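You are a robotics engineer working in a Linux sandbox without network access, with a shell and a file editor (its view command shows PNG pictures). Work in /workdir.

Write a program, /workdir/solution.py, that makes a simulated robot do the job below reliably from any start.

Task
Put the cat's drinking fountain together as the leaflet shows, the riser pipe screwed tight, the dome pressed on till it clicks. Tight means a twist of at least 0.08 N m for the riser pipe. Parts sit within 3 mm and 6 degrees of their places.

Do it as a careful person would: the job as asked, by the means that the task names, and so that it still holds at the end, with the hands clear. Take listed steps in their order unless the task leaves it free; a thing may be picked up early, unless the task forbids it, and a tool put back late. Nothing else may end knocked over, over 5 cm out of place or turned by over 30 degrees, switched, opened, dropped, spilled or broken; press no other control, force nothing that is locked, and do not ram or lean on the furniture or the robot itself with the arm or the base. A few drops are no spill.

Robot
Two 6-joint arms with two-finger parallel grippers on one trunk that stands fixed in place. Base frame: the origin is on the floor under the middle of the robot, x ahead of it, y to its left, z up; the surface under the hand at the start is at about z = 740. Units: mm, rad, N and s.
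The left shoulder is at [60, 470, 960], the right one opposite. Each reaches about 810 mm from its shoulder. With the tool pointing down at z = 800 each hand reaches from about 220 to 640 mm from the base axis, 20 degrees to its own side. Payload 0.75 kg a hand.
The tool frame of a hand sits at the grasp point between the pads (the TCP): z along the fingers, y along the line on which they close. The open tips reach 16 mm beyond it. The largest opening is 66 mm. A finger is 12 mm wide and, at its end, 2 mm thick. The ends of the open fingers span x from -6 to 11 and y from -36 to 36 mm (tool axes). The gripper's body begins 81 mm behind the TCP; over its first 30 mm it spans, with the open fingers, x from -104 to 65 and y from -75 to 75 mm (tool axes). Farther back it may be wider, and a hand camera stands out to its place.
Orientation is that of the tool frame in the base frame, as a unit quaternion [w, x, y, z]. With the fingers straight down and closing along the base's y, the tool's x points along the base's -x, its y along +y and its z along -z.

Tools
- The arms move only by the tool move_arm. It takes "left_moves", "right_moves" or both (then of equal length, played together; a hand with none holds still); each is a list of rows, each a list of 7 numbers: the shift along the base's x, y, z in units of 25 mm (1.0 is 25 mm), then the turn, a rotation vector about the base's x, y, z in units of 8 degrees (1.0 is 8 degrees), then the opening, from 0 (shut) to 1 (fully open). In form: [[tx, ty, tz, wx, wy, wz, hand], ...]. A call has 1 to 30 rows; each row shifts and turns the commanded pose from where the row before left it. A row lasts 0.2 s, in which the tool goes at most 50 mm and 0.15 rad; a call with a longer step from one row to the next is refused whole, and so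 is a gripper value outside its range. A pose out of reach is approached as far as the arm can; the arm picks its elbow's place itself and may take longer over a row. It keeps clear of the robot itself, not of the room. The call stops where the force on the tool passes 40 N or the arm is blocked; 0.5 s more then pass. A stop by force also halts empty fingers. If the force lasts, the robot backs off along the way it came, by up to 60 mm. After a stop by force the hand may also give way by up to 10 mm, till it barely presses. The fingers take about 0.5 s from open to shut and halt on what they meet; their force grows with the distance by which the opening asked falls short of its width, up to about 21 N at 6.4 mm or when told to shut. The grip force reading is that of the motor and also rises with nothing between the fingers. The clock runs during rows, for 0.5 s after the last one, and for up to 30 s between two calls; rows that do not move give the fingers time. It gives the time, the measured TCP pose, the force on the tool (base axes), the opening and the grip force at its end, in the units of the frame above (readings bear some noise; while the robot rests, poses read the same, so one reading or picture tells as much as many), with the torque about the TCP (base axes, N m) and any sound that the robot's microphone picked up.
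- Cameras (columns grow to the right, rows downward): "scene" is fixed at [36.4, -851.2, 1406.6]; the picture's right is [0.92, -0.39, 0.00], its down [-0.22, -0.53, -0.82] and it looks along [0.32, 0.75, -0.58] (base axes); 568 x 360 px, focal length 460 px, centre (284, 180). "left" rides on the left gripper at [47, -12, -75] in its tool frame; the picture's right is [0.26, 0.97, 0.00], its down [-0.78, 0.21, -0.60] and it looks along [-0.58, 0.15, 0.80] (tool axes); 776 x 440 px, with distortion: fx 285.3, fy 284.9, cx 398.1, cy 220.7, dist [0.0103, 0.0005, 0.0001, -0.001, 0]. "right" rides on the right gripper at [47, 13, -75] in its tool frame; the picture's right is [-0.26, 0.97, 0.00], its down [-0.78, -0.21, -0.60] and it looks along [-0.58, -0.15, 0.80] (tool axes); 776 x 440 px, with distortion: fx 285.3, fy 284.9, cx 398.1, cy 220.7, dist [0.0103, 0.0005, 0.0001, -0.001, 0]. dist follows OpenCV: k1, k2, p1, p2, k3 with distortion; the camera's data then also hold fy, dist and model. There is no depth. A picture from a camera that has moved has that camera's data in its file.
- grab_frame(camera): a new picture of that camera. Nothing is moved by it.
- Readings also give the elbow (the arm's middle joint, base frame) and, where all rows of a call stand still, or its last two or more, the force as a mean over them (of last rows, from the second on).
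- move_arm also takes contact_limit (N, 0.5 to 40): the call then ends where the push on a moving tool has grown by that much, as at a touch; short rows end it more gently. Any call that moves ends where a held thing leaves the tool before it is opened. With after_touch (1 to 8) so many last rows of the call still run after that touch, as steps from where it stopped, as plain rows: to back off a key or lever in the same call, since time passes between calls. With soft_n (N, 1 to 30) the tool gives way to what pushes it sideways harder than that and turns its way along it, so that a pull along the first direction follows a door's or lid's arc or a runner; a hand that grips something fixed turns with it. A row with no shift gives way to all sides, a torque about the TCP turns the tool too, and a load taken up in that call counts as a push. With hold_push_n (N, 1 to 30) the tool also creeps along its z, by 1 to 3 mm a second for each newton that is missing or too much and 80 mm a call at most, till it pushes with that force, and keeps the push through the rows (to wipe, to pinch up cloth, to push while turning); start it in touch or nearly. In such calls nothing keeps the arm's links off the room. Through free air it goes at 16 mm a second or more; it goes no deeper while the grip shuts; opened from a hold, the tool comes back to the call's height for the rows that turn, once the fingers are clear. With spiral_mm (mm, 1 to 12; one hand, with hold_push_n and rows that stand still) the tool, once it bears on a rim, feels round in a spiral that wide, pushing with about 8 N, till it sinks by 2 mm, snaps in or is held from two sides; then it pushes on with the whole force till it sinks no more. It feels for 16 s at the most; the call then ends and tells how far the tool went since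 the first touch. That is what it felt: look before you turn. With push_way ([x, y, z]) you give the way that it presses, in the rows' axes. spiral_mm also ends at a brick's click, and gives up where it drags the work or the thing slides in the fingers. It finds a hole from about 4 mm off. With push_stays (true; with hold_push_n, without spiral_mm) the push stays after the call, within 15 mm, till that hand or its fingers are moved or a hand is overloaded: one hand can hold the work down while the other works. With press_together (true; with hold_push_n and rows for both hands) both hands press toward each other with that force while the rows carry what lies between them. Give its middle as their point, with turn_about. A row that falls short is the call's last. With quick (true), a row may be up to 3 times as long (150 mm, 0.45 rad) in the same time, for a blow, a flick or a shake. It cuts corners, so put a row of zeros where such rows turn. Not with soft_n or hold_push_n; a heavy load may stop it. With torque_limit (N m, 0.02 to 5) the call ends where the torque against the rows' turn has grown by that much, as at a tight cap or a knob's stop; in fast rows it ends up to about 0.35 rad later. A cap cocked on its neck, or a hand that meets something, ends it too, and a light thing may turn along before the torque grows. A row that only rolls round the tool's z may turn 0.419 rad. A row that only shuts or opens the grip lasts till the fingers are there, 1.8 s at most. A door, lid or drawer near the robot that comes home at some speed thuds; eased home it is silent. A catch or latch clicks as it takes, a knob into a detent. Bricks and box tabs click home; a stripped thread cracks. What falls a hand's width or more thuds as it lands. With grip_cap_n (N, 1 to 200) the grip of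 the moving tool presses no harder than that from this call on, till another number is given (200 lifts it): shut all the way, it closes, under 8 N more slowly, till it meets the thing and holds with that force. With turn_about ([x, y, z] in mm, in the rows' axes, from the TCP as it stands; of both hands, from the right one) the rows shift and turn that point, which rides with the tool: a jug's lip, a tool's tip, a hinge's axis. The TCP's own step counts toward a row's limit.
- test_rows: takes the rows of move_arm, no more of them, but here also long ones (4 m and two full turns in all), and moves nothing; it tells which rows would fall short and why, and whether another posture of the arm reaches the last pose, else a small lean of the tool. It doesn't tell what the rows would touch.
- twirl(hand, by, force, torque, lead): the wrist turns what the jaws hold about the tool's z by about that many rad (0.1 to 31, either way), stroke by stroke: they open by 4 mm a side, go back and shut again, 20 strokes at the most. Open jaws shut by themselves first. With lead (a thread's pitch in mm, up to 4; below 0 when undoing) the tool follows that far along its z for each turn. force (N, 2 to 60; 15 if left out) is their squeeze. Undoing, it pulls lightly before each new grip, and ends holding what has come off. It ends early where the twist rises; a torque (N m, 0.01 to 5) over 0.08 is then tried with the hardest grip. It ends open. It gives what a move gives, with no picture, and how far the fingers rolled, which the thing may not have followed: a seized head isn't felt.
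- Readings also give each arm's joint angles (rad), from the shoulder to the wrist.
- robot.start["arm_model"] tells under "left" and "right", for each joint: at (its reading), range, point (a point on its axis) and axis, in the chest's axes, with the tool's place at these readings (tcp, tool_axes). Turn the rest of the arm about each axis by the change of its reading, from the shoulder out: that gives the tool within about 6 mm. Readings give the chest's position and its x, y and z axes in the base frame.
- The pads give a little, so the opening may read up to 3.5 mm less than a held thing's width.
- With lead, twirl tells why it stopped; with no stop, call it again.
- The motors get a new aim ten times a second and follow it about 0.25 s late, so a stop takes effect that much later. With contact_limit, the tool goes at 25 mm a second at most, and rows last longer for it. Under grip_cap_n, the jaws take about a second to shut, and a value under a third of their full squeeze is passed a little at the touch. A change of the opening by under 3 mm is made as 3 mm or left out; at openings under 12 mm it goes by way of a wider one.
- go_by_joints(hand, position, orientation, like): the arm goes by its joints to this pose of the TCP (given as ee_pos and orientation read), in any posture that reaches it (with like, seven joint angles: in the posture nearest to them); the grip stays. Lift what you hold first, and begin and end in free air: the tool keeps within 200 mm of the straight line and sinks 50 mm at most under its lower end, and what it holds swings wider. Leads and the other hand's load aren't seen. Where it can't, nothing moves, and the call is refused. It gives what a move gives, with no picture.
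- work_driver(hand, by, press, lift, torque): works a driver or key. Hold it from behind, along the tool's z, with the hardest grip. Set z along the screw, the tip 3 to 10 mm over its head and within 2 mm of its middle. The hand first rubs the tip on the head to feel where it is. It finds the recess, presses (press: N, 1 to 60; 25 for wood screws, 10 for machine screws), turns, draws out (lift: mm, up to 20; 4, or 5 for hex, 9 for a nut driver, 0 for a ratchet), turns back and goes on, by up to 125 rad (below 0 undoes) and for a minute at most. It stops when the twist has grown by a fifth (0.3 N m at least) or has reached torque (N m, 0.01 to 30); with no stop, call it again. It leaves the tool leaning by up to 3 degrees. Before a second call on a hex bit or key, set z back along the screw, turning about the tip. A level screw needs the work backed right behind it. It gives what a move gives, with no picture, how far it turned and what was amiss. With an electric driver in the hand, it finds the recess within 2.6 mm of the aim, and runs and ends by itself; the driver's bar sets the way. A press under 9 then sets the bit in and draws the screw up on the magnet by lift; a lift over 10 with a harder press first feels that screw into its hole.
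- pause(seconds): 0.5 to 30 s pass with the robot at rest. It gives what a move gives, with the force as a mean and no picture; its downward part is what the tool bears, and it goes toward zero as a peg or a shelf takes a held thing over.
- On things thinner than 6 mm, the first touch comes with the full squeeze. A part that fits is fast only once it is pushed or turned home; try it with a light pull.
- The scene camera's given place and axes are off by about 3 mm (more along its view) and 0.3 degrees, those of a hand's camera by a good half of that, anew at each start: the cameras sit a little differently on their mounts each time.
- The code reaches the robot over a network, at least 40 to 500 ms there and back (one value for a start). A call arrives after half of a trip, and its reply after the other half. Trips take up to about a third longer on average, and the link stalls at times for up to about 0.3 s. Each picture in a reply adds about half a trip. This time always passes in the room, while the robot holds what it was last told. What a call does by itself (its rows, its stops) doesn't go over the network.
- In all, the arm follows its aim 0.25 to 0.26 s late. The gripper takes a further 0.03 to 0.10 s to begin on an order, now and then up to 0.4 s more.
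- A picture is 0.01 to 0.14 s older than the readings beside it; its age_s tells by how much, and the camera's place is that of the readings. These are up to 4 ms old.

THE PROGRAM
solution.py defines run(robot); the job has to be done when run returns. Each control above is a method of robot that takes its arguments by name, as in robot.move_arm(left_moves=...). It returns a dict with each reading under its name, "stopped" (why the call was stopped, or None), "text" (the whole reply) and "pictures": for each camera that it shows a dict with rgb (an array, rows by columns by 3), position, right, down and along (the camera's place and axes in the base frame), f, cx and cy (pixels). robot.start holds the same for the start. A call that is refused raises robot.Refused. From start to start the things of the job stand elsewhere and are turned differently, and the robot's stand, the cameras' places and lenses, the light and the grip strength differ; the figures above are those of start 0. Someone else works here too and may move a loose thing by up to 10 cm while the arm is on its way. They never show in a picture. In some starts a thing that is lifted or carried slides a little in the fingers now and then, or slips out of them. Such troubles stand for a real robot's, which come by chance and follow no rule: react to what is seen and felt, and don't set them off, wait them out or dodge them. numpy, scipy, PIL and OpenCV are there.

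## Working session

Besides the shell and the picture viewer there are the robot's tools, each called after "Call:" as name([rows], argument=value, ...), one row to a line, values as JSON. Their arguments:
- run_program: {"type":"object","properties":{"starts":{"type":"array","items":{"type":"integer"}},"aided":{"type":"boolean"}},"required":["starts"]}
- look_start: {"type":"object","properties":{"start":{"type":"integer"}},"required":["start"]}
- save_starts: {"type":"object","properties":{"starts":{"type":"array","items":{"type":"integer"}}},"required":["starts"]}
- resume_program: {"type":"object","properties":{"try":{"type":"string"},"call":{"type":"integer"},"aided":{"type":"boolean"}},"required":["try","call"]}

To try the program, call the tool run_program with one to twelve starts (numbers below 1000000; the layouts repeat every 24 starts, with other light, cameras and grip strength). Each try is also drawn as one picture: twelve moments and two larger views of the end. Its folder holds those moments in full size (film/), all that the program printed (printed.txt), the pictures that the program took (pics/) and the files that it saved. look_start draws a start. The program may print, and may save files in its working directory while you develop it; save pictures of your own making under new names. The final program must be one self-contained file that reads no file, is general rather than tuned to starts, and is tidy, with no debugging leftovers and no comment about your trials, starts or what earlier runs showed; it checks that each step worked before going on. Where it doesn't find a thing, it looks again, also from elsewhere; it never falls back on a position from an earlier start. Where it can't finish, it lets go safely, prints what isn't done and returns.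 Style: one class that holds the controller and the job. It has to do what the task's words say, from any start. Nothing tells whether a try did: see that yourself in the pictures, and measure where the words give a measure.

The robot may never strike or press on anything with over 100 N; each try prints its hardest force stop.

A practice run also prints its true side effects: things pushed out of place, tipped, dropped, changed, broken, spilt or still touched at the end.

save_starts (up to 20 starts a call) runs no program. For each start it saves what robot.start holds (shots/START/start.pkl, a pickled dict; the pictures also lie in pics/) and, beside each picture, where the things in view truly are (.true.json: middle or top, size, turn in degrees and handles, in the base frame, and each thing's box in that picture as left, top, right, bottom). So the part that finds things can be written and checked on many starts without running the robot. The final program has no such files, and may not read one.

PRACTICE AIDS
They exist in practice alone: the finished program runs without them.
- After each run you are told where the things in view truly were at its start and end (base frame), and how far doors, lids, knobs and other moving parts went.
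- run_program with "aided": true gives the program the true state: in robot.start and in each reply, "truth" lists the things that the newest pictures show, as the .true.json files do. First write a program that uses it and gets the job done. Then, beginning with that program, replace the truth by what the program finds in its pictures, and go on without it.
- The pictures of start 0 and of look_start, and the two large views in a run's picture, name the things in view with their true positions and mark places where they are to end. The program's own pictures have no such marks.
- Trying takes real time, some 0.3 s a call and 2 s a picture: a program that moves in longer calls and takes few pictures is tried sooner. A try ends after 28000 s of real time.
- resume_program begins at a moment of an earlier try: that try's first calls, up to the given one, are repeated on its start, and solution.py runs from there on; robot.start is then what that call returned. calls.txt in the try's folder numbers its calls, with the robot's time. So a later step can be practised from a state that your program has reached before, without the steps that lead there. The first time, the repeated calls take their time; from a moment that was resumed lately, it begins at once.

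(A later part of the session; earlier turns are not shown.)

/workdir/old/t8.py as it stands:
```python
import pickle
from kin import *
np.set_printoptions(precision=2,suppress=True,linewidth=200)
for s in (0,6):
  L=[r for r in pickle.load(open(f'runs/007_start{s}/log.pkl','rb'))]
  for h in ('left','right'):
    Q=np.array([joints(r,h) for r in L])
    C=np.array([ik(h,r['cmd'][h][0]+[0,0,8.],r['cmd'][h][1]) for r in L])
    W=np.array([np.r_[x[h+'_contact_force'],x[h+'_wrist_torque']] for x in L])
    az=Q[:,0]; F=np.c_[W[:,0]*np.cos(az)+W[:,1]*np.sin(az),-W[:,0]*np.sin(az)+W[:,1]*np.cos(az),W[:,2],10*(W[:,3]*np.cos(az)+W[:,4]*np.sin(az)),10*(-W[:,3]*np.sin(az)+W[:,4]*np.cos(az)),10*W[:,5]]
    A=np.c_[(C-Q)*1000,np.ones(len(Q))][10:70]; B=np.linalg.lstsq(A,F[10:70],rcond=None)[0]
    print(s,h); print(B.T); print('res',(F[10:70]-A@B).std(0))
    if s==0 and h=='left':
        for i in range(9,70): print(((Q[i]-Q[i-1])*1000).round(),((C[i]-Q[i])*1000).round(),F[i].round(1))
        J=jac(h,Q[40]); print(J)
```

```bash
cd /workdir; cat src/m_motion.py src/p_job.py
```

```text
    # ------------------------------------------------------------------------------------------ motion

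    def take_readings(self, reply):
        self.reply = reply
        for hand, arm in self.arms.items():
            q = np.array(reply[hand + '_joint angles'])[[0, 1, 3, 4, 5, 6]] * JOINT_SIGNS[hand]
            J, miss = jacobian(hand, q)[:3], reply[hand + '_ee_pos'] - forward(hand, q)[:3, 3]
            arm.read = q + J.T @ np.linalg.solve(J @ J.T + 1e4 * np.eye(3), miss)
            arm.gap = reply[hand + '_finger_gap']
            self.note_joints(hand, arm.read + arm.read_bias)

    def find_aim(self, hand):
        """Tells from the motors' torque where the robot holds the command, which some calls move."""
        arm = self.arms[hand]
        _, axes, points = chain(hand, arm.q)
        torque = (np.cross(axes, points[3] - points) @ self.reply[hand + '_contact_force'] / 1000
                  + axes @ self.reply[hand + '_wrist_torque'])
        arm.aim = forward(hand, arm.q - SAG * self.weight(hand, arm.q) - COMPLIANCE * torque)
        arm.lead[:, 0] = 0
        arm.lead_cov[:, 0, :] = arm.lead_cov[:, :, 0] = 0
        arm.lead_cov[:, 0, 0] = .004 ** 2

    def drive(self, hand, path, free=True, push=(0, 0, 0), **options):
        """Plays joint waypoints, each led by what its joints need to overcome weight and friction and to push."""
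        arm = self.arms[hand]
        start = arm.q.copy()
        steps = np.diff(np.vstack([start, path]), axis=0)
        ways = np.sign(steps) * np.clip(np.abs(steps).sum(0) / .003, 0, 1)
        rows = []
        pushes = np.vstack([np.zeros(3), np.broadcast_to(push, (len(path), 3))]) / 1000
        for q, way, force in zip(np.vstack([start, path]), np.vstack([ways[:1], ways]), pushes):
            lead = arm.lead[:, 0] + way * arm.lead[:, 1] + COMPLIANCE * (force @ jacobian(hand, q)[:3])
            aim = forward(hand, q - SAG * self.weight(hand, q) + lead)
            twist = difference(aim, arm.aim)
            parts = int(max(np.linalg.norm(twist[:3]) / 49, np.linalg.norm(twist[3:]) / .148)) + 1
            rows += [[*(twist[:3] / 25 / parts), *(np.degrees(twist[3:]) / 8 / parts), arm.opening / FULL_OPENING]] * parts
            arm.aim = aim
        for first in range(0, len(rows), 30):
            self.take_readings(self.robot.move_arm(**{hand + '_moves': rows[first:first + 30]}, **options))
            if self.reply['stopped'] or 'out of reach' in self.reply['text']:
                self.find_aim(hand)
                return False
        if free and np.abs(path[-1] - arm.q).max() > .022:
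            self.find_aim(hand)
        elif free:
            self.learn_lead(hand, ways[-1], path[-1] - arm.q, arm.q - start)
        return True

    def learn_lead(self, hand, way, miss, moved):
        """Filters each joint's steady offset and its slack from how far it ended short."""
        arm = self.arms[hand]
        arm.lead_cov += np.diag([1, .1]) * (.0005 ** 2 + .002 ** 2 * np.linalg.norm(moved))
        for j in range(6):
            slipped = np.sign(way[j] if abs(way[j]) == 1 else moved[j] * (abs(moved[j]) > .002))
            if slipped:
                h = np.array([1, slipped])
                gain = arm.lead_cov[j] @ h / (h @ arm.lead_cov[j] @ h + SCATTER[j] ** 2 + (.01 * moved[j]) ** 2)
                arm.lead[j] += gain * np.clip(miss[j] + (way[j] - slipped) * arm.lead[j, 1], -.01, .01)
                arm.lead_cov[j] -= np.outer(gain, h @ arm.lead_cov[j])
        arm.lead[:, 1] = np.clip(arm.lead[:, 1], .4 * SLACK, 2 * SLACK)

    def line(self, hand, start, goal, step):
        """Joint waypoints of a straight move that eases out and keeps the wrist's roll within its range."""
        rolls = [self.joints_for(hand, T)[5] for T in (start, goal)]
        ends = [T @ pose(rotation=rot_z(-roll)) for T, roll in zip((start, goal), rolls)]
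        twist, roll = difference(ends[1], ends[0]), rolls[1] - rolls[0]
        turn = np.linalg.norm(twist[3:] + roll * goal[:3, 2])
        count = int(max(np.linalg.norm(twist[:3]) / step, turn / min(.13, step / 150))) + 1
        shares = np.r_[np.arange(1, count), count - .5, count - .2, count] / count
        return [self.joints_for(hand, nudged(ends[0], s * twist) @ pose(rotation=rot_z(rolls[0] + s * roll))) for s in shares]

    def move(self, hand, *goals, step=35., **options):
        """Takes the true tool through these poses; step is the way per row."""
        path = []
        for start, goal in zip((self.tool(hand),) + goals, goals):
            path += self.line(hand, start, goal, step)
        return self.drive(hand, path, **options)

    def grip(self, hand, opening, force=200):
        self.arms[hand].opening = opening
        self.take_readings(self.robot.move_arm(**{hand + '_moves': [[0] * 6 + [opening / FULL_OPENING]]}, grip_cap_n=force))

    def travel(self, hand, goal, height=SAFE_HEIGHT):
        """Goes to a pose by way of a safe height, with the other hand out of the way."""
        for other in HANDS:
            if other != hand and SIDE[other] * self.tool(other)[1, 3] < 340:
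                self.move(other, *self.route(other, pointing_down((290, 400 * SIDE[other], 990)), SAFE_HEIGHT))
        return self.move(hand, *self.route(hand, goal, height))

    def route(self, hand, goal, height):
        ends = self.tool(hand), goal
        return [within_reach(hand, raised(T, height - T[2, 3])) for T in ends if T[2, 3] < height] + [goal]

    def reaches(self, hand, T, margin=0.):
        """Whether the joints allow a pose and it keeps the hand off the robot's base."""
        q = self.joints_for(hand, T)
        corners = transform(forward(hand, q), HAND_CORNERS)
        return ((q > JOINT_LOW + margin).all() and (q < JOINT_HIGH - margin).all()
                and ((corners[:, 0] > BASE_FRONT + 8) | (corners[:, 2] > BASE_TOP)).all())

    def room(self, T, opening, but):
        """How far the fingers of a tool at T stay from the things around."""
        points = transform(T, finger_skin(opening))
        return min([distance_to(thing.shape, self.where(name), points) for name, thing in self.things.items()
                    if self.known(name) and name not in but and name not in TRAYS
                    and np.linalg.norm(self.where(name)[:2, 3] - T[:2, 3]) < thing.shape.radius + 80], default=50)

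    # ----------------------------------------------------------------------------------------- finding

    def survey(self, wanted, thorough=False):
        """Looks over the table, from more and more places, till the wanted things are found."""
        first = [(300, 270, 1000, .26, -.25, FULL_OPENING), (370, 270, 1000, .26, 0, 0), (490, 270, 990, .26, 0, 0),
                 (380, 90, 980, .6, -.15, FULL_OPENING)]
        more = [(240, 270, 1000, .26, 0, 0), (530, 270, 1000, .26, .17, 0), (330, 430, 980, 0, -.25, FULL_OPENING),
                (450, 400, 930, 0, -.1, FULL_OPENING), (430, 180, 930, .4, -.1, FULL_OPENING), (260, 60, 960, 1, -.2, FULL_OPENING)]
        for places in (first, more):
            for hand in HANDS:
                arm = self.arms[hand]
                for x, y, z, yaw, lean, opening in places:
                    if all(self.known(name) or name in TRAYS for name in wanted) and not (thorough and places is first):
                        return True
                    arm.opening = opening
                    self.travel(hand, within_reach(hand, pointing_down((x, y * SIDE[hand], z), -yaw * SIDE[hand], lean)))
                    view = self.take_view(hand)
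                    if opening and not arm.calibrated:
                        arm.calibrated = self.calibrate_camera(view)
                    self.observe(view)
                    for name in wanted:
                        if not self.known(name):
                            self.detect(view, name)
        return all(self.known(name) or name in TRAYS for name in wanted)

    def approach(self, name, plan):
        """Brings a hand over a loose part as plan(name) says, and follows the part if it has been moved."""
        for _ in range(5):
            if not self.known(name) and not self.survey([name]):
                raise RuntimeError(f"I can't find the {name}")
            way = plan(name)
            hand, expected = way.hand, self.where(name)
            self.arms[hand].opening = FULL_OPENING
            self.travel(hand, raised(expected @ way.grip, 45))
            self.loosen(name, [1, 1, 0, 0, 0, .01])
            if self.sight(hand, name):
                change = difference(self.where(name), expected)
                if np.linalg.norm(change[:2]) < 12 and (abs(change[5]) < .15 or self.things[name].shape.is_round):
                    return way
            else:
                self.travel(hand, within_reach(hand, pose((0, 0, 170)) @ expected @ way.grip))
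                view = self.take_view(hand)
                self.forget(name)
                self.observe(view)
                self.detect(view, name)
        raise RuntimeError(f"I can't get a good look at the {name}")

    def take_hold(self, name, way, width, force):
        """Goes down onto a part and shuts the fingers; tells whether it is between them."""
        hand = way.hand
        self.arms[hand].opening = way.opening
        self.move(hand, raised(self.where(name) @ way.grip, 14), step=15)
        self.loosen(name, [.5, .5, 0, 0, 0, .005])
        if not self.sight(hand, name):
            return False
        for _ in range(3):
            goal = self.where(name) @ way.grip
            if not self.move(hand, goal, step=6):
                return False
            if np.abs(difference(self.tool(hand), goal)[:3]).max() < 1.3:
                break
        self.grip(hand, 0, force)
        return -5 < self.arms[hand].gap - width < 2

    def let_go(self, hand, opening, height=45):
        self.grip(hand, opening)
        self.move(hand, within_reach(hand, raised(self.tool(hand), height), 592), step=12)

    # ------------------------------------------------------------------------------------------- basin

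    def basin_clearance(self, T):
        """How far the basin at T would be from the trays, the loose parts and the robot's base."""
        rim = transform(T, BASIN_RIM)
        gaps = [distance_to(thing.shape, self.where(name), rim) - (0 if name in TRAYS else 10)
                for name, thing in self.things.items()
                if self.known(name) and name != 'basin' and self.where(name)[2, 3] < TABLE + 3]
        return min(gaps + [rim[:, 0].min() - BASE_FRONT])

    def strain(self, T):
        """By how much the arms would be overstretched, or cramped by their base, in fitting the parts to a basin at T."""
        reaches = [np.linalg.norm(T[:3, 3] + (0, 0, 370) - shoulder(hand)) for hand in HANDS]
        filters = [hand for hand in HANDS if SIDE[hand] * self.where('deck')[1, 3] > 0]
        reaches += [min(np.linalg.norm(transform(T, (x, y, 280)) - shoulder(hand)) for y in (90, -90) for hand in filters)
                    for x in (55, -55)]
        return max(max(reaches) - 575, 290 + 15 * abs(T[0, 0]) - T[0, 3])

    def plan_drag(self, name):
        """A spot for the basin, a free way there, and the hold on its wall that gets it farthest along that way."""
        start = self.where(name)
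        spots = [upright(x, y, TABLE, yaw_of(start) + turn)
                 for x, y, turn in product(range(295, 350, 10), range(-50, 61, 10), np.arange(-4, 5) * .2)]
        spots = [(max(self.strain(T), -20) + 15 * abs(difference(T, start)[5]), T) for T in spots]
        spots = [(cost + 1.5 * max(0, 18 - self.basin_clearance(T)), T) for cost, T in sorted(spots, key=lambda s: s[0])[:250]]
        routes = []
        for cost, spot in sorted(spots, key=lambda s: s[0])[:6]:
            for share, aside in product((.6, .9), (0, 20, -20, 40, -40)):
                via = nudged(start, share * difference(spot, start) + [0, aside, 0, 0, 0, 0])
                path = between(start, via, 20) + between(via, spot, 20)
                routes.append((cost + .1 * abs(aside) + 2 * max(0, 12 - min(map(self.basin_clearance, path[1:]))), path))
        path, holds = min(routes, key=lambda r: r[0])[1], []
        pull = path[-1][:2, 3] - start[:2, 3]
        pull /= np.linalg.norm(pull) + 1e-9
        for hand, wall, along, sense, lean in product(HANDS, range(4), (0, 20, -20, 40, -40), (0, np.pi), np.arange(0, .7, .1)):
            grip = upright(0, 0, 0, wall * np.pi / 2) @ pointing_down((along, 98.7 if wall % 2 else 73.7, 54), sense, lean) @ pose(-PAD)
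            if self.reaches(hand, start @ grip, .05) and self.reaches(hand, raised(start @ grip, 45), .02):
                way = list(takewhile(lambda T: self.reaches(hand, T @ grip, .03), path))
                lever = (start @ grip)[:2, 3] - start[:2, 3]
                if way:
                    cost = (abs(lever[0] * pull[1] - lever[1] * pull[0]) + 15 * (lever @ pull < 0) + 60 * lean
                            + .5 * np.linalg.norm(way[-1][:2, 3] - path[-1][:2, 3]) + 40 * (len(way) < min(3, len(path))))
                    holds.append((cost, Record(hand=hand, grip=grip, opening=36, path=way)))
        if not holds:
            raise RuntimeError("I can't reach the basin")
        return min(holds, key=lambda h: h[0])[1]

    def drag(self, way):
        """Slides the held basin along a way, pulling as hard as its friction takes."""
        hand, path = way.hand, way.path
        held = inverse(self.where('basin')) @ self.tool(hand)
        for pull in (6., 8.):
            poses = [self.tool(hand)] + [T @ held for T in path]
            poses = poses[:1] + [T for A, B in zip(poses, poses[1:]) for T in between(A, B, 10)]
            steps = np.diff([T[:3, 3] for T in poses], axis=0) * [1, 1, 0]
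            pushes = pull * steps / (np.linalg.norm(steps, axis=1)[:, None] + 1e-9)
            if not self.drive(hand, [self.joints_for(hand, T) for T in poses[1:]], free=False, push=pushes):
                break
            path = path[-1:]
            if np.linalg.norm(difference(self.tool(hand), poses[-1])[:2]) < 7:
                break
        T = self.tool(hand) @ inverse(held)
        self.attach('basin', None, upright(*T[:2, 3], TABLE, yaw_of(T)), [10, 10, .1, .002, .002, .15])

    def draw_basin_near(self):
        """Slides the basin to where both hands can work in it from above."""
        for tolerance in (0, 5, 8, 12, 15, 15):
            if self.strain(self.where('basin')) < tolerance:
                return
            way = self.approach('basin', self.plan_drag)
            hand = way.hand
            if self.take_hold('basin', way, 2.5, 200):
                self.drag(way)
            self.let_go(hand, 30)
            self.arms[hand].opening = FULL_OPENING
            self.travel(hand, within_reach(hand, pointing_down((*self.where('basin')[:2, 3], 900), -SIDE[hand], -.2)))
            if not self.sight(hand, 'basin'):
                self.forget('basin')
                if not self.survey(['basin']):
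                    break
        raise RuntimeError("I can't draw the basin near")
```

```bash
cd /workdir; cat src/q_parts.py src/z_run.py
```

```text
    # ------------------------------------------------------------------------------------------- parts

    def plan_grip(self, name):
        """The easiest hand, hold and seat for a part that leave the fingers room at both ends."""
        thing = self.things[name]
        task, start, base = thing.task, self.where(name), self.where(thing.task.on)
        taken = [self.things[other].seat[:3, 3] for other in self.done if self.things[other].task is task]
        seats = [upright(*place, turn) for place in task.seats if not any(np.allclose(place, other) for other in taken)
                 for turn in (ROUND[::2] if thing.shape.is_round else (0, np.pi))]
        ways = []
        for hand, yaw, lean in product(HANDS, task.yaws, task.leans):
            grip = upright(0, 0, 0, yaw) @ pointing_down(task.hold, 0, lean) @ pose(-task.pad)
            if self.reaches(hand, start @ grip, .03) and self.reaches(hand, raised(start @ grip, 25), .01):
                q = self.joints_for(hand, start @ grip)
                for seat in seats:
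                    if all(self.reaches(hand, raised(base @ seat @ grip, h), .03) for h in (0, task.gates[0].height + 20)):
                        r = self.joints_for(hand, base @ seat @ grip)
                        cost = 60 * lean + 3 * (abs(q[5]) + abs(r[5])) + 10 * (abs(q[3]) + abs(r[3])) + 10 / q[2] + 10 / r[2]
                        ways.append(Record(cost=cost, hand=hand, grip=grip, seat=seat))
        best = None
        for way in sorted(ways, key=lambda way: way.cost):
            if best and way.cost > best.cost:
                break
            room = self.room(start @ way.grip, task.width + 8, [name])
            way.opening = task.width + np.clip(2 * room, 8, 16)
            way.cost += 8 * max(0, 5 - min(room, self.room(base @ way.seat @ way.grip, task.width + 6, [name])))
            if not best or way.cost < best.cost:
                best = way
        if not best:
            raise RuntimeError(f"I can't reach the {name}")
        return best

    def look_ahead(self, name):
        """Sights the pipe from where the hand will be with a part that hides it."""
        way = self.plan_grip(name)
        self.things[name].seat, self.arms[way.hand].opening = way.seat, FULL_OPENING
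        self.travel(way.hand, self.seat(name, self.things[name].task.gates[0].height + 10) @ way.grip)
        if not self.sight(way.hand, 'pipe'):
            raise RuntimeError("I can't see the pipe")

    def pick(self, name):
        """Takes a part up and sees how it lies in the fingers; gives the hand, or None if that failed."""
        thing = self.things[name]
        if name in TRAYS.values():
            self.look_ahead(name)
        way = self.approach(name, self.plan_grip)
        hand, thing.seat = way.hand, way.seat
        if not self.take_hold(name, way, thing.task.width, thing.task.force):
            self.let_go(hand, way.opening)
            return None
        held = inverse(self.tool(hand)) @ self.where(name)
        held[1, 3] = 0
        if name == 'pipe' and not self.known('socket'):
            self.attach('socket', None, self.where(name), np.zeros(6))
        self.attach(name, hand, self.tool(hand) @ held, [1, 1, 1, .015, .015, .015])
        self.move(hand, within_reach(hand, raised(self.tool(hand), 25), 592), step=8, free=False)
        self.move(hand, within_reach(hand, raised(self.tool(hand), 30)), step=15)
        return hand if self.sight(hand, name) else None

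    def seat(self, name, height=0.):
        """Where a part belongs, or so far above it; what goes over the pipe follows the pipe."""
        thing = self.things[name]
        T = raised(self.where(thing.task.on) @ thing.seat, height)
        if thing.shape.bore:
            pipe = self.where('pipe')
            T[:2, 3] = transform(pipe, (0, 0, min(T[2, 3] - pipe[2, 3], 95)))[:2]
        return T

    def offset_from_seat(self, name):
        T = self.where(name)
        height = T[2, 3] - self.seat(name)[2, 3]
        return difference(T, self.seat(name, height)) + [0, 0, height, 0, 0, 0]

    def holding(self, name, height, aside=(0, 0)):
        """The tool's pose that has a held part so far above its seat."""
        return pose((*aside, 0)) @ self.seat(name, height) @ inverse(self.things[name].offset)

    def line_up(self, hand, name, height):
        """Holds a part over its seat, by sight."""
        for _ in range(4):
            self.move(hand, self.holding(name, height), step=6)
            self.loosen(name, [.2, .2, .2, .003, .003, .003])
            if not self.sight(hand, name):
                return False
            miss = self.offset_from_seat(name)
            if np.linalg.norm(miss[:2]) < 1 and np.linalg.norm(miss[3:]) < .02:
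                break
        return True

    def tipped(self, name, gate, side, height, inset=0., share=1.):
        """The tool's pose that has a held part's corner on that side lowest, so far above its place and inward of it."""
        corner = np.r_[side * gate.corner, 0]
        turn = share * np.r_[(side * gate.tilt)[::-1] * [-1, 1], 0]
        T = self.seat(name, height) @ pose(corner - inset * np.r_[side, 0], rot(turn)) @ pose(-corner)
        return T @ inverse(self.things[name].offset)

    def tuck(self, hand, name, gate, attempt):
        """Dips one corner of a held part into a close fit, slides it up to the side and rights it."""
        def ease(side):
            T = self.tipped(name, gate, side, gate.height, gate.inset)
            return (min(self.room(T, self.arms[hand].gap, [name]), 3) + 10 * self.reaches(hand, T, .03)
                    + self.joints_for(hand, T)[2] + .03 * (seat[:2, 3] @ seat[:2, :2] @ side))

        seat = self.things[name].seat
        side = sorted(map(np.array, product((1, -1), repeat=2)), key=ease)[-1 - attempt % 2]
        push = 1.4 * np.sign(gate.inset) * self.seat(name)[:3, :2] @ side
        low = gate.height - gate.dip
        self.move(hand, self.tipped(name, gate, side, gate.height + 6, gate.inset), step=8)
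        if self.still_held(hand, name):
            self.move(hand, self.tipped(name, gate, side, low, gate.inset), step=3, free=False)
            self.move(hand, self.tipped(name, gate, side, low), step=2, free=False, push=push)
            self.move(hand, self.tipped(name, gate, side, low - .5, 0, 0), step=5, free=False, push=push)

    def still_held(self, hand, name):
        self.loosen(name, [.4, .4, .4, .01, .01, .01])
        self.loosen('basin', [.3, .3, 0, 0, 0, .003])
        return self.arms[hand].gap > self.things[name].task.width - 8 and self.sight(hand, name)

    def lower_past(self, hand, name, gate):
        """Gets a held part past a height at which it may catch."""
        for attempt in range(5):
            if gate.inset:
                self.tuck(hand, name, gate, attempt)
            else:
                self.line_up(hand, name, gate.height + 5)
            self.move(hand, self.holding(name, max(gate.height - 8, -3)), step=3, free=False)
            if not self.still_held(hand, name):
                return False
            if self.offset_from_seat(name)[2] < gate.height - 2.5:
                return True
            self.move(hand, raised(self.tool(hand), 6), step=3, free=False)
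        return False

    def put(self, hand, name):
        """Carries a held part over and lowers it onto its seat."""
        gates = self.things[name].task.gates
        self.travel(hand, self.holding(name, gates[0].height + 20))
        if not self.still_held(hand, name) or not all(self.lower_past(hand, name, gate) for gate in gates):
            return False
        if name != 'pipe':
            self.move(hand, self.holding(name, -3), step=4, free=False)
        return True

    def twist(self, hand, grip, rolls):
        """Rolls the hand on to these angles from a pose; gives the mean of the twist read at each."""
        readings = []
        for roll in rolls:
            self.move(hand, raised(grip, -roll * PITCH / 6.28) @ pose(rotation=rot_z(roll)), step=20, free=False)
            readings.append(-self.tool(hand)[:3, 2] @ self.reply[hand + '_wrist_torque'])
        return np.mean(readings)

    def screw(self, hand, name):
        """Turns the pipe home, stroke by stroke, in a grip that slips before the thread would strip."""
        self.attach(name, 'pump', self.where(name), [1, 1, 1, .02, .02, .02])
        steps, friction, force = .1 * np.arange(1, 6), [], 16
        for _ in range(8):
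            self.grip(hand, 26)
            for _ in range(2):
                grip = pointing_down(transform(self.where(name), self.things[name].task.hold)) @ pose((0, 0, -PAD[2]))
                grip = grip @ pose(rotation=rot_z(-2.4 - self.joints_for(hand, grip)[5]))
                self.move(hand, grip @ pose(rotation=rot_z(-.4)))
                self.loosen(name, [.3, .3, 1, .01, .01, 0])
                if not self.sight(hand, name):
                    return False
                if np.linalg.norm(transform(self.where(name), (0, 0, 82)) - self.tool(hand)[:3, 3]) < 3:
                    break
            friction.append(self.twist(hand, grip, steps[::2] - .5))
            self.grip(hand, 0, force)
            for roll in np.arange(1, 5) * 1.15:
                if self.twist(hand, grip, [roll]) > np.mean(friction) + .07:
                    twist = self.twist(hand, grip, roll + steps) - np.mean(friction)
                    if twist > TIGHT + .025:
                        return True
                    if twist > TIGHT - .01:
                        force += 3
                        break
        return False

    def release(self, hand, name):
        thing = self.things[name]
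        self.attach(name, thing.task.on, self.where(name), [1, 1, 1, .02, .02, .02])
        self.loosen('basin', [.5, .5, 0, 0, 0, .004])
        self.let_go(hand, min(thing.task.width + 7, FULL_OPENING))

    def seated(self, hand, name):
        self.arms[hand].opening = FULL_OPENING
        self.move(hand, within_reach(hand, raised(self.tool(hand), 25)))
        if not self.sight(hand, name):
            return False
        miss = self.offset_from_seat(name)
        return np.linalg.norm(miss[:3]) < 2.3 and np.linalg.norm(miss[3:]) < .06

    def install(self, name):
        for _ in range(2):
            hand = self.things[name].parent if self.things[name].parent in HANDS else self.pick(name)
            if hand:
                fitted = self.put(hand, name)
                if fitted and name == 'pipe':
                    fitted = self.screw(hand, name)
                self.release(hand, name)
                if self.seated(hand, name) and fitted:
                    self.done.append(name)
                    return
                break
        raise RuntimeError(f"I can't fit the {name}")


    def work(self):
        if not self.done:
            if not self.known('basin'):
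                self.survey(('basin', 'deck', 'dish', *TRAYS) + PARTS[3:], thorough=True)
            self.draw_basin_near()
            self.done.append('basin')
        for name in ORDER[len(self.done):]:
            self.install(name)
```

```bash
cd /workdir; cat dev.py; cat mo.py; cat t8.py; cat e1.py | head -40; ls runs; ls runs/024*; tail -50 runs/024*/printed.txt
```

```text
# ------------------------------------------------------------------------------------ development only
import pickle, time, traceback, os
np.set_printoptions(precision=1, suppress=True, linewidth=200)
NAMES={'fountain basin':'basin','water pump':'pump','foam block':'foam','filter deck':'deck','carbon filter':'filter','drinking dish':'dish','spacer':'spacer','cascade saucer':'saucer','riser pipe':'pipe','bubbler dome':'dome'}
def tw(t): return np.r_[t[:3], np.degrees(t[3:])]
def overlay(f, view, sc=1):
    im=cv2.resize(view.rgb.astype(np.uint8),None,fx=sc,fy=sc,interpolation=cv2.INTER_CUBIC); view.pose=f.camera(view.hand)
    for n in f.things:
        if not f.known(n): continue
        s,T=f.things[n].shape,f.where(n)
        P,_,m,w,_=find_edges(view,s,T,f.screens([n]),2.5); uv=project(view,transform(inverse(view.pose)@T,P))
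        for u,mm,ww in zip(uv,m,w): cv2.circle(im,tuple(np.round(((u+.5)*sc-.5)*8).astype(int)),7,(0,255,0) if ww>.2 and np.linalg.norm(u-mm)<1.2 else (255,0,0),-1,cv2.LINE_AA,3)
    return im
class Tap:
    def __init__(s, robot, n=0): s.r=robot; s.start=robot.start; s.n=n; s.log=[]; s.Refused=robot.Refused; s.truth=None; s.before=None
    def __getattr__(s, name):
        def call(**k):
            if s.before: s.before()
            r=getattr(s.r,name)(**k); s.n+=1
            e=dict(r); e['pictures']={c:{a:b for a,b in p.items() if a!='rgb'} for c,p in r.get('pictures',{}).items()}
            s.log.append((s.n,name,k,e))
            if name=='grab_frame' and 'truth' in r: s.truth=r['truth']
            extra=[l for l in r.get('text','').split('\n') if l and not l.startswith(('left_','right_','left joints','right joints','chest','clock','truth'))]
            if name!='grab_frame' and (extra or r.get('stopped')): print(f'   [{s.n}] {name}',r.get('stopped'),extra)
            return r
        return call
class Dev(Fountain):
    pending=None; last=None; quiet=False
    def flush(s):
        if s.pending:
            n,v=s.pending; s.pending=None; os.makedirs('ov',exist_ok=True); im=overlay(s,v)
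            cv2.putText(im,str(n),(5,430),0,.7,(255,255,0),2); cv2.imwrite(f'ov/{n:03d}.jpg',im[...,::-1],[1,92])
    def take_view(s,hand,picture=None):
        v=super().take_view(hand,picture); s.pending=s.robot.n,v; return v
    def match(s,*a,**k): s.last=super().match(*a,**k); return s.last
    def match_things(s,view,names,starts=None):
        r=super().match_things(view,names,starts); r.names=list(names)
        if VERBOSE and starts is None: print('        try',[(n,c.count,round(float(c.share),2)) for n,c in zip(names,r.scores)],round(r.surprise))
        elif VERBOSE and r.scores[0].share>.5: print('        cand',names,r.poses[0][:2,3],r.scores[0].count,round(float(r.scores[0].share),2),round(r.surprise),round(s.shown(view,names[0])[1],2))
        return r
    def absorb(s,view,r):
        if not s.quiet: print(f'   [{s.robot.n}] {view.hand} saw',' '.join(f'{n}:{c.count}/{c.share:.2f}' for n,c in zip(getattr(r,'names',['f','f']),r.scores)),'S',round(r.surprise),'cam',tw(difference(r.camera,view.pose)))
        super().absorb(view,r)
    def drive(s,hand,path,*a,**k):
        ok=super().drive(hand,path,*a,**k); arm=s.arms[hand]
        if not s.quiet: print(f'   [{s.robot.n}] {hand} at',s.tool(hand)[:3,3],'miss',tw(difference(forward(hand,arm.q),forward(hand,path[-1]))),'gap',arm.gap,'F',s.reply[hand+'_contact_force'],'t',s.reply['clock'],'' if ok else 'STOPPED'); return ok
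    def grip(s,hand,opening,*a,**k):
        super().grip(hand,opening,*a,**k); print(f'   [{s.robot.n}] {hand} grip',opening,'gap',s.arms[hand].gap,s.reply[hand+'_grip_force'])
    def offset_from_seat(s,name):
        m=super().offset_from_seat(name)
        if not s.quiet: print(f'      {name} off seat',tw(m))
        return m
    def plan_grip(s,name):
        w=super().plan_grip(name); print('   plan',name,w.hand,'cost',round(w.cost),'lean',round(np.pi-tilt_of(w.grip),2),'seat',w.seat[:3,3],round(yaw_of(w.seat),2),'room',round(s.room(s.where(name)@w.grip,w.opening,[name]),1),round(s.room(s.where(s.things[name].task.on)@w.seat@w.grip,s.things[name].task.width+6,[name]),1)); return w
    def tuck(s,hand,name,gate,attempt): print('    tuck',name,gate.height,attempt); return super().tuck(hand,name,gate,attempt)
    def twist(s,*a):
        q=s.quiet; s.quiet=True; t=super().twist(*a); s.quiet=q; print(f'      [{s.robot.n}] twist',np.round(a[2][-1],2),round(t,3)); return t
    def compare(s):
        for n in ORDER[:len(s.done)+1][-3:]:
            ts=[t for t in s.robot.truth or [] if NAMES.get(t['name'])==n.split()[0]]
            if s.known(n) and ts:
                T=s.where(n); t=min(ts,key=lambda t:np.hypot(*(T[:2,3]-t['centre'][:2])))
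                if np.hypot(*(T[:2,3]-t['centre'][:2]))<60: print('      truth',n,t['centre'],t['foot_top_z'],t['yaw'],t['tilt'],'err',T[:3,3]-[*t['centre'][:2],t['foot_top_z'][0]],round((np.degrees(yaw_of(T))-t['yaw']+90)%180-90,1))
    def checkpoint(s,tag):
        s.flush(); s.compare(); print(f'=== {tag} at call {s.robot.n}, t {s.reply["clock"]}')
        pickle.dump({k:v for k,v in s.__dict__.items() if k not in('robot','pending','last','reply','quiet')},open(f'state_{s.robot.n}.pkl','wb'))
    def draw_basin_near(s): s.checkpoint('basin'); super().draw_basin_near()
    def put(s,hand,name):
        s.checkpoint('put '+name)
        if STOP=='put '+name: raise SystemExit
        if EXP: return experiment(s,hand,name)
        return super().put(hand,name)
    def install(s,name):
        s.checkpoint(name)
        if name==STOP: raise SystemExit
        super().install(name)
def run(robot):
    if RESUME:
        f=Dev.__new__(Dev); f.__dict__.update(pickle.load(open(RESUME[0],'rb'))); f.robot=Tap(robot,RESUME[1]); f.reply=robot.start
        if f.known('pump') and f.things['pump'].parent and not f.done: f.done=['basin']
        for n,t in f.things.items(): t.shape=SHAPES[n.split()[0]]; t.task=TASKS.get(n.split()[0])
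    else: f=Dev(Tap(robot))
    f.robot.before=f.flush
    try: f.work()
    except SystemExit: pass
    except Exception: traceback.print_exc(file=__import__('sys').stdout)
    f.checkpoint('end')
    for a in f.arms.values(): print(a.error*np.r_[[1000]*12,1,1,1,[1000]*3,1,1,1,[1000]*3],(a.lead*1000).T.ravel())
    st=dict(robot.start); st['pictures']={c:{a:b for a,b in p.items() if a!='rgb'} for c,p in st.get('pictures',{}).items()}
    pickle.dump((st,f.robot.log),open('log.pkl','wb'))
import sys,cv2,numpy as np,glob
d=glob.glob(f'/workdir/runs/{sys.argv[1]}*')[0]; ims=[cv2.imread(f'{d}/ov/{int(n):03d}.jpg') for n in sys.argv[2:]]
while len(ims)%2 and len(ims)>1: ims.append(ims[0]*0)
cv2.imwrite('/workdir/pics/a.png',np.vstack([np.hstack(ims[k:k+2]) for k in range(0,len(ims),2)]))
from off import *
st,log=pickle.load(open(glob.glob(f'runs/{sys.argv[1]}*/log.pkl')[0],'rb'))
for n,name,k,r in log:
    if int(sys.argv[2])<=n<=int(sys.argv[3]) and name!='grab_frame':
        h='right' if 'right_moves' in k else 'left'
        print(n,name,{a:b for a,b in k.items() if 'moves' not in a},len(k.get(h+'_moves',[])),r['clock'],r['stopped'])
        if h+'_moves' in k: print(np.array(k[h+'_moves'])*[25,25,25,8,8,8,66])
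        print(r['text'][:1500] if len(sys.argv)>4 else (r[h+'_joint angles'],r[h+'_contact_force'],r[h+'_wrist_torque']))
def experiment(s,hand,name):
    s.quiet=True; arm=s.arms[hand]
    def tr():
        s.take_view(hand); s.pending=None; return [(t['centre'],t['foot_top_z'][0],t['yaw'],t['tilt']) for t in s.robot.truth if t['name'] in('riser pipe','water pump')]
    over=0
    for stroke in range(4):
        s.attach(name,'pump',s.where(name),[1,1,1,.01,.01,.01])
        s.grip(hand,26)
        P=s.where(name); G=P@pointing_down((0,0,72))@pose((0,0,-10)); G=G@pose(rotation=rot_z(-2.75-s.joints_for(hand,G)[5]))
        s.move(hand,G); s.sight(hand,name); print('regrip',tw(difference(s.tool(hand),G)),s.reply[hand+'_wrist_torque'],tw(s.offset_from_seat(name)))
        s.move(hand,G)
        s.grip(hand,0)
        for k in range(1,17):
            s.move(hand,raised(G,-.33*k/6.28*1.5)@pose(rotation=rot_z(.33*k)),step=15,free=False)
            tz=s.reply[hand+'_wrist_torque'][2]
            print(k,'q',arm.q[5].round(3),tw(difference(s.tool(hand),G))[:3],s.reply[hand+'_contact_force'],tz,arm.gap,tr() if k%3==1 or tz>.16 else '')
            over+=tz>.2
            if over>4: s.checkpoint('twirled'); raise SystemExit
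        held=inverse(G)@P
        s.attach(name,hand,raised(P,-1.3),[1,1,1,.01,.01,.01])
    raise SystemExit
002_start1
004_start0
005_start0
006_start0
007_start0
007_start6
008_start1
008_start7
009_start7
010_start7
011_start7
012_start0
013_start0
014_start0
015_start0
016_start0
017_start0
018_start0
019_start0
020_start0
021_start0
022_start0
023_start0
024_start0
calls.txt
film
film.png
log.pkl
ov
pics
printed.txt
solution.py
state_219.pkl
state_251.pkl
      deck off seat [ 0.5  1.1 84.2  0.2  0.   0. ]
    tuck deck 82 0
   [230] left at [297.3 -28.1 892.4] miss [0.6 0.  1.4 0.1 0.1 0.3] gap 29.0 F [4.9, -8.9, -1.9] t 417.5 
   [231] left saw deck:361/0.78 S 0 cam [ 0. -0.  0. -0. -0.  0.]
   [232] left at [296.5 -27.4 880.9] miss [-0.3  0.6 -1.6 -0.  -0.  -0. ] gap 29.0 F [-0.2, -1.4, 1.5] t 419.7 
   [233] left at [297.9 -30.3 882.1] miss [ 0.2 -1.  -0.4 -0.4 -0.1  0. ] gap 29.0 F [-3.7, 8.3, -1.8] t 421.2 
   [234] left at [300.3 -32.1 880.2] miss [ 1.1 -0.5 -1.  -0.6 -0.4 -0.1] gap 29.0 F [-4.7, 10.0, -1.7] t 423.2 
   [235] left at [299.9 -31.4 874.8] miss [ 0.8  0.2 -1.4 -0.  -0.1  0. ] gap 29.0 F [-1.4, 4.0, 1.1] t 424.8 
   [236] left saw deck:351/0.77 saucer:16/0.81 pipe:32/0.84 S 1 cam [-0.1 -0.2  0.2 -0.   0.  -0. ]
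      deck off seat [ 0.7  0.2 72.8 -0.  -0.2  0. ]
   [237] left at [298.7 -30.9 828.4] miss [-0.7  0.5 -0.9 -0.2  0.   0.3] gap 29.0 F [0.7, -1.7, 1.7] t 427.8 
   [238] left saw basin:26/1.00 deck:281/0.72 pipe:88/0.95 S 3 cam [-0.2  0.2  0.4  0.   0.  -0. ]
      deck off seat [-0.7  0.9 26.5 -0.2  0.   0.1]
   [239] left at [298.6 -30.5 827.8] miss [-0.9  1.3 -1.5 -0.2  0.1  0.2] gap 29.0 F [-3.2, 7.2, 0.5] t 429.4 
   [240] left saw basin:27/1.00 deck:281/0.72 pipe:90/0.91 S 3 cam [ 0.  -0.1  0.2  0.   0.  -0. ]
      deck off seat [-0.8  1.  25.4 -0.1  0.1  0.1]
   [241] left at [298.8 -30.9 828.5] miss [-0.5  0.9 -0.8  0.   0.1  0.1] gap 29.0 F [-4.2, 9.2, 0.0] t 431.1 
   [242] left saw basin:27/1.00 deck:279/0.72 pipe:88/0.92 S 1 cam [-0.  -0.   0.1  0.   0.  -0. ]
      deck off seat [-0.7  1.  26.3 -0.   0.1  0.1]
   [243] left at [298.9 -31.2 828.6] miss [-0.5  0.6 -0.7 -0.   0.1  0.1] gap 29.0 F [-3.0, 8.9, -0.1] t 432.7 
   [244] left saw basin:26/1.00 deck:279/0.73 pipe:88/0.93 S 1 cam [-0.   0.1  0.1  0.   0.   0. ]
      deck off seat [-0.6  0.8 26.3 -0.   0.1  0.2]
   [245] left at [299.3 -31.9 813.6] miss [-0.2  0.1 -2.6  0.1 -0.2 -0.2] gap 29.0 F [-2.7, 2.7, 1.5] t 435.1 
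   [246] left saw basin:53/0.91 deck:272/0.73 pipe:94/0.83 S 15 cam [-0.1  0.1 -0.   0.  -0.   0. ]
      deck off seat [-0.5  0.7 11.   1.9 -0.6  0.4]
   [247] left at [300.5 -32.9 805. ] miss [ 0.5 -1.2  5.6  0.1 -0.5 -0.2] gap 29.0 F [-1.1, -0.8, 14.0] t 437.4 
   [248] left grip 37 gap 36.8 0.0
   [249] left at [298.7 -34.1 850.5] miss [-0.   1.4  0.2  0.  -0.1 -0.1] gap 37.1 F [-0.5, -0.3, -3.2] t 440.3 
   [250] left at [298.5 -33.5 875.9] miss [-0.1  0.6  0.4  0.1  0.  -0. ] gap 66.1 F [0.0, -0.1, -4.1] t 441.6 
   [251] left saw basin:116/0.78 deck:367/0.91 saucer:54/0.96 pipe:69/0.96 S 5 cam [-0.1 -0.   0.3 -0.  -0.  -0. ]
      deck off seat [ 0.8 -0.6  2.9  0.1  0.4 -0.2]
Traceback (most recent call last):
  File "solution.py", line 1408, in run
    try: f.work()
         ~~~~~~^^
  File "solution.py", line 1321, in work
    self.install(name)
    ~~~~~~~~~~~~^^^^^^
  File "solution.py", line 1400, in install
    super().install(name)
    ~~~~~~~~~~~~~~~^^^^^^
  File "solution.py", line 1311, in install
    raise RuntimeError(f"I can't fit the {name}")
RuntimeError: I can't fit the deck
      truth foam 2 [288.0, -67.0, 761.0] [746.0, 776.0] -102.0 0 err [4.9 0.9 1. ] -0.2
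      truth pipe [295.0, -33.0, 826.0] [778.0, 873.0] 142.0 0 err [ 5.  -0.1  1.5] 86.0
      truth deck [296.0, -34.0, 790.0] [782.0, 799.0] -102.0 0 err [4.8 0.3 0.7] 0.0
=== end at call 251, t 441.6
[ 27.6  -2.6  -1.9 -60.7  -1.2 -23.6   0.    0.2  -0.4   2.6   2.1   0.    0.    2.3  -1.4   2.2   0.   -1.5  -0.3   0.    0.7   0.4  -0.3  -0.7] [ -3.7  -1.9 -10.3   1.2   3.7   0.8   3.9  16.2   8.    1.1   3.9   2.6]
[ -4.4  -8.2   5.4  20.  -33.7 -54.2   0.    0.1   1.1   5.7   1.2   0.   -1.    0.7   0.5   0.9  -2.3   0.6  -0.   -0.    0.    0.1   0.    0. ] [ 3.4 -3.9  0.7 -3.4  1.2 -0.1  3.6  9.4  8.8  1.1  3.5  4.9]
```

```bash
cd /workdir; ls start0/pics; cat start0/pics/000_scene.true.json 2>/dev/null | head -100; cat off.py; head -40 summ.txt
```

```text
000_left.json
000_left.png
000_right.json
000_right.png
000_scene.json
000_scene.png
"""offline helpers"""
import pickle,json,time,sys,glob
src=''.join(open(f).read() for f in sorted(glob.glob('/workdir/src/*.py')))
exec(compile(src,'main','exec'))
np.set_printoptions(precision=1,suppress=True,linewidth=200)
NAMES={'fountain basin':'basin','water pump':'pump','foam block':'foam','filter deck':'deck','carbon filter':'filter','drinking dish':'dish','spacer':'spacer','cascade saucer':'saucer','riser pipe':'pipe','bubbler dome':'dome','dish tray':'tray','filter tray':'tray'}
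def draw(f,view,names=None,sc=1):
    im=cv2.resize(view.rgb.astype(np.uint8),None,fx=sc,fy=sc,interpolation=cv2.INTER_CUBIC); view.pose=f.camera(view.hand)
    items=[(f.things[n].shape,f.where(n),f.screens([n])) for n in names or f.things if f.known(n)]+[(s,T,[]) for s,T in f.fingers(view.hand)]
    for s,T,scr in items:
        P,n,m,w,_=find_edges(view,s,T,scr,2.5); uv=project(view,transform(inverse(view.pose)@T,P))
        for u,mm,ww in zip(uv,m,w): cv2.circle(im,tuple(np.round(((u+.5)*sc-.5)*8).astype(int)),7,(0,255,0) if ww>.2 and np.linalg.norm(u-mm)<1.2 else (255,0,0),-1,cv2.LINE_AA,3)
    return im
def mont(ims,out,cols=2):
    h,w=ims[0].shape[:2]; M=np.zeros((h*((len(ims)+cols-1)//cols),w*cols,3),np.uint8)
    for k,i in enumerate(ims): M[h*(k//cols):h*(k//cols)+i.shape[0],w*(k%cols):w*(k%cols)+i.shape[1]]=i
    cv2.imwrite(out,M[...,::-1])
def truth_of(s):
    th={}
    for c in ('scene','left','right'):
        for t in json.load(open(f'/workdir/shots/{s}/pics/000_{c}.true.json'))['things']: th[t['name'],tuple(t['centre'])]=t
    return name_truth(th.values())
def name_truth(ts):
    out={}
    for t in ts:
        n=NAMES.get(t['name'])
        if n in('foam','filter','tray'): n+=' 2' if n+' 1' in out else ' 1'
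        if n: out[n]=upright(*t['centre'][:2],t['foot_top_z'][0],np.radians(t['yaw']))
    return out
--- 0 [344.4, 76.9, 1027.4] [400.6, -254.6, 1011.1] [  36.4 -851.2 1406.6] 460.0 [-0.0, 0.0, 960.2]
    bubbler dome [445.0, -465.0, 755.0] [40.0, 40.0, 22.0] -90.0 0 [744.0, 766.0]
    carbon filter [273.0, 160.0, 747.0] [45.0, 90.0, 15.0] 143.0 0 [740.0, 755.0]
    carbon filter [452.0, 300.0, 751.0] [45.0, 90.0, 15.0] -93.0 0 [744.0, 759.0]
    cascade saucer [448.0, -301.0, 753.0] [84.0, 84.0, 18.0] -90.0 0 [744.0, 762.0]
    dish tray [535.0, -373.0, 749.0] [260.0, 300.0, 19.0] -90.0 0 [740.0, 759.0]
    drinking dish [600.0, -373.0, 757.0] [200.0, 150.0, 26.0] -90.0 0 [744.0, 770.0]
    filter deck [603.0, 207.0, 752.0] [189.0, 139.0, 17.0] -90.0 0 [744.0, 761.0]
    filter tray [535.0, 207.0, 745.0] [260.0, 300.0, 11.0] -90.0 0 [740.0, 751.0]
    foam block [417.0, 107.0, 759.0] [16.0, 34.0, 30.0] -84.0 0 [744.0, 774.0]
    foam block [426.0, 218.0, 759.0] [16.0, 34.0, 30.0] 63.0 0 [744.0, 774.0]
    fountain basin [585.0, -87.0, 771.0] [200.0, 150.0, 62.0] 80.0 0 [740.0, 802.0]
    riser pipe [423.0, -395.0, 791.0] [16.0, 16.0, 95.0] -90.0 0 [744.0, 839.0]
    spacer [325.0, -378.0, 751.0] [27.0, 26.0, 22.0] 77.0 0 [740.0, 762.0]
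    water pump [485.0, 124.0, 764.0] [44.0, 36.0, 41.0] -82.0 0 [744.0, 785.0]
--- 1 [317.7, 157.2, 1056.9] [321.9, -145.7, 1003.8] [ 191.  -763.6 1434.8] 414.1 [-0.1, -0.2, 960.1]
    bubbler dome [502.0, -429.0, 755.0] [40.0, 40.0, 22.0] -92.0 0 [744.0, 766.0]
    carbon filter [502.0, 273.0, 751.0] [45.0, 90.0, 15.0] -87.0 0 [744.0, 759.0]
    carbon filter [502.0, 350.0, 751.0] [45.0, 90.0, 15.0] -93.0 0 [744.0, 759.0]
    cascade saucer [511.0, -265.0, 753.0] [84.0, 84.0, 18.0] -92.0 0 [744.0, 762.0]
    dish tray [596.0, -340.0, 749.0] [260.0, 300.0, 19.0] -92.0 0 [740.0, 759.0]
    drinking dish [660.0, -343.0, 757.0] [200.0, 150.0, 26.0] -92.0 0 [744.0, 770.0]
    filter deck [653.0, 257.0, 752.0] [189.0, 139.0, 17.0] -90.0 0 [744.0, 761.0]
    filter tray [585.0, 257.0, 745.0] [260.0, 300.0, 11.0] -90.0 0 [740.0, 751.0]
    foam block [323.0, 194.0, 755.0] [16.0, 34.0, 30.0] -2.0 0 [740.0, 770.0]
    foam block [467.0, 157.0, 759.0] [16.0, 34.0, 30.0] -84.0 0 [744.0, 774.0]
    fountain basin [538.0, -28.0, 771.0] [200.0, 150.0, 62.0] -173.0 0 [740.0, 802.0]
    riser pipe [483.0, -358.0, 791.0] [16.0, 16.0, 95.0] -92.0 0 [744.0, 839.0]
    spacer [353.0, -323.0, 751.0] [27.0, 26.0, 22.0] 94.0 0 [740.0, 762.0]
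    water pump [535.0, 174.0, 764.0] [44.0, 36.0, 41.0] -82.0 0 [744.0, 785.0]
--- 2 [371.2, 192.6, 1024.7] [280.0, -69.2, 1049.9] [ 277.5 -661.4 1525.6] 387.2 [0.1, -0.0, 960.1]
    bubbler dome [495.0, -365.0, 755.0] [40.0, 40.0, 22.0] -90.0 0 [744.0, 766.0]
    carbon filter [502.0, 323.0, 751.0] [45.0, 90.0, 15.0] -87.0 0 [744.0, 759.0]
    carbon filter [502.0, 400.0, 751.0] [45.0, 90.0, 15.0] -93.0 0 [744.0, 759.0]
    cascade saucer [498.0, -201.0, 753.0] [84.0, 84.0, 18.0] -90.0 0 [744.0, 762.0]
    drinking dish [650.0, -273.0, 757.0] [200.0, 150.0, 26.0] -90.0 0 [744.0, 770.0]
    filter deck [653.0, 307.0, 752.0] [189.0, 139.0, 17.0] -90.0 0 [744.0, 761.0]
    filter tray [585.0, 307.0, 745.0] [260.0, 300.0, 11.0] -90.0 0 [740.0, 751.0]
    foam block [404.0, 260.0, 755.0] [16.0, 34.0, 30.0] -45.0 0 [740.0, 770.0]
    foam block [467.0, 207.0, 759.0] [16.0, 34.0, 30.0] -84.0 0 [744.0, 774.0]
```

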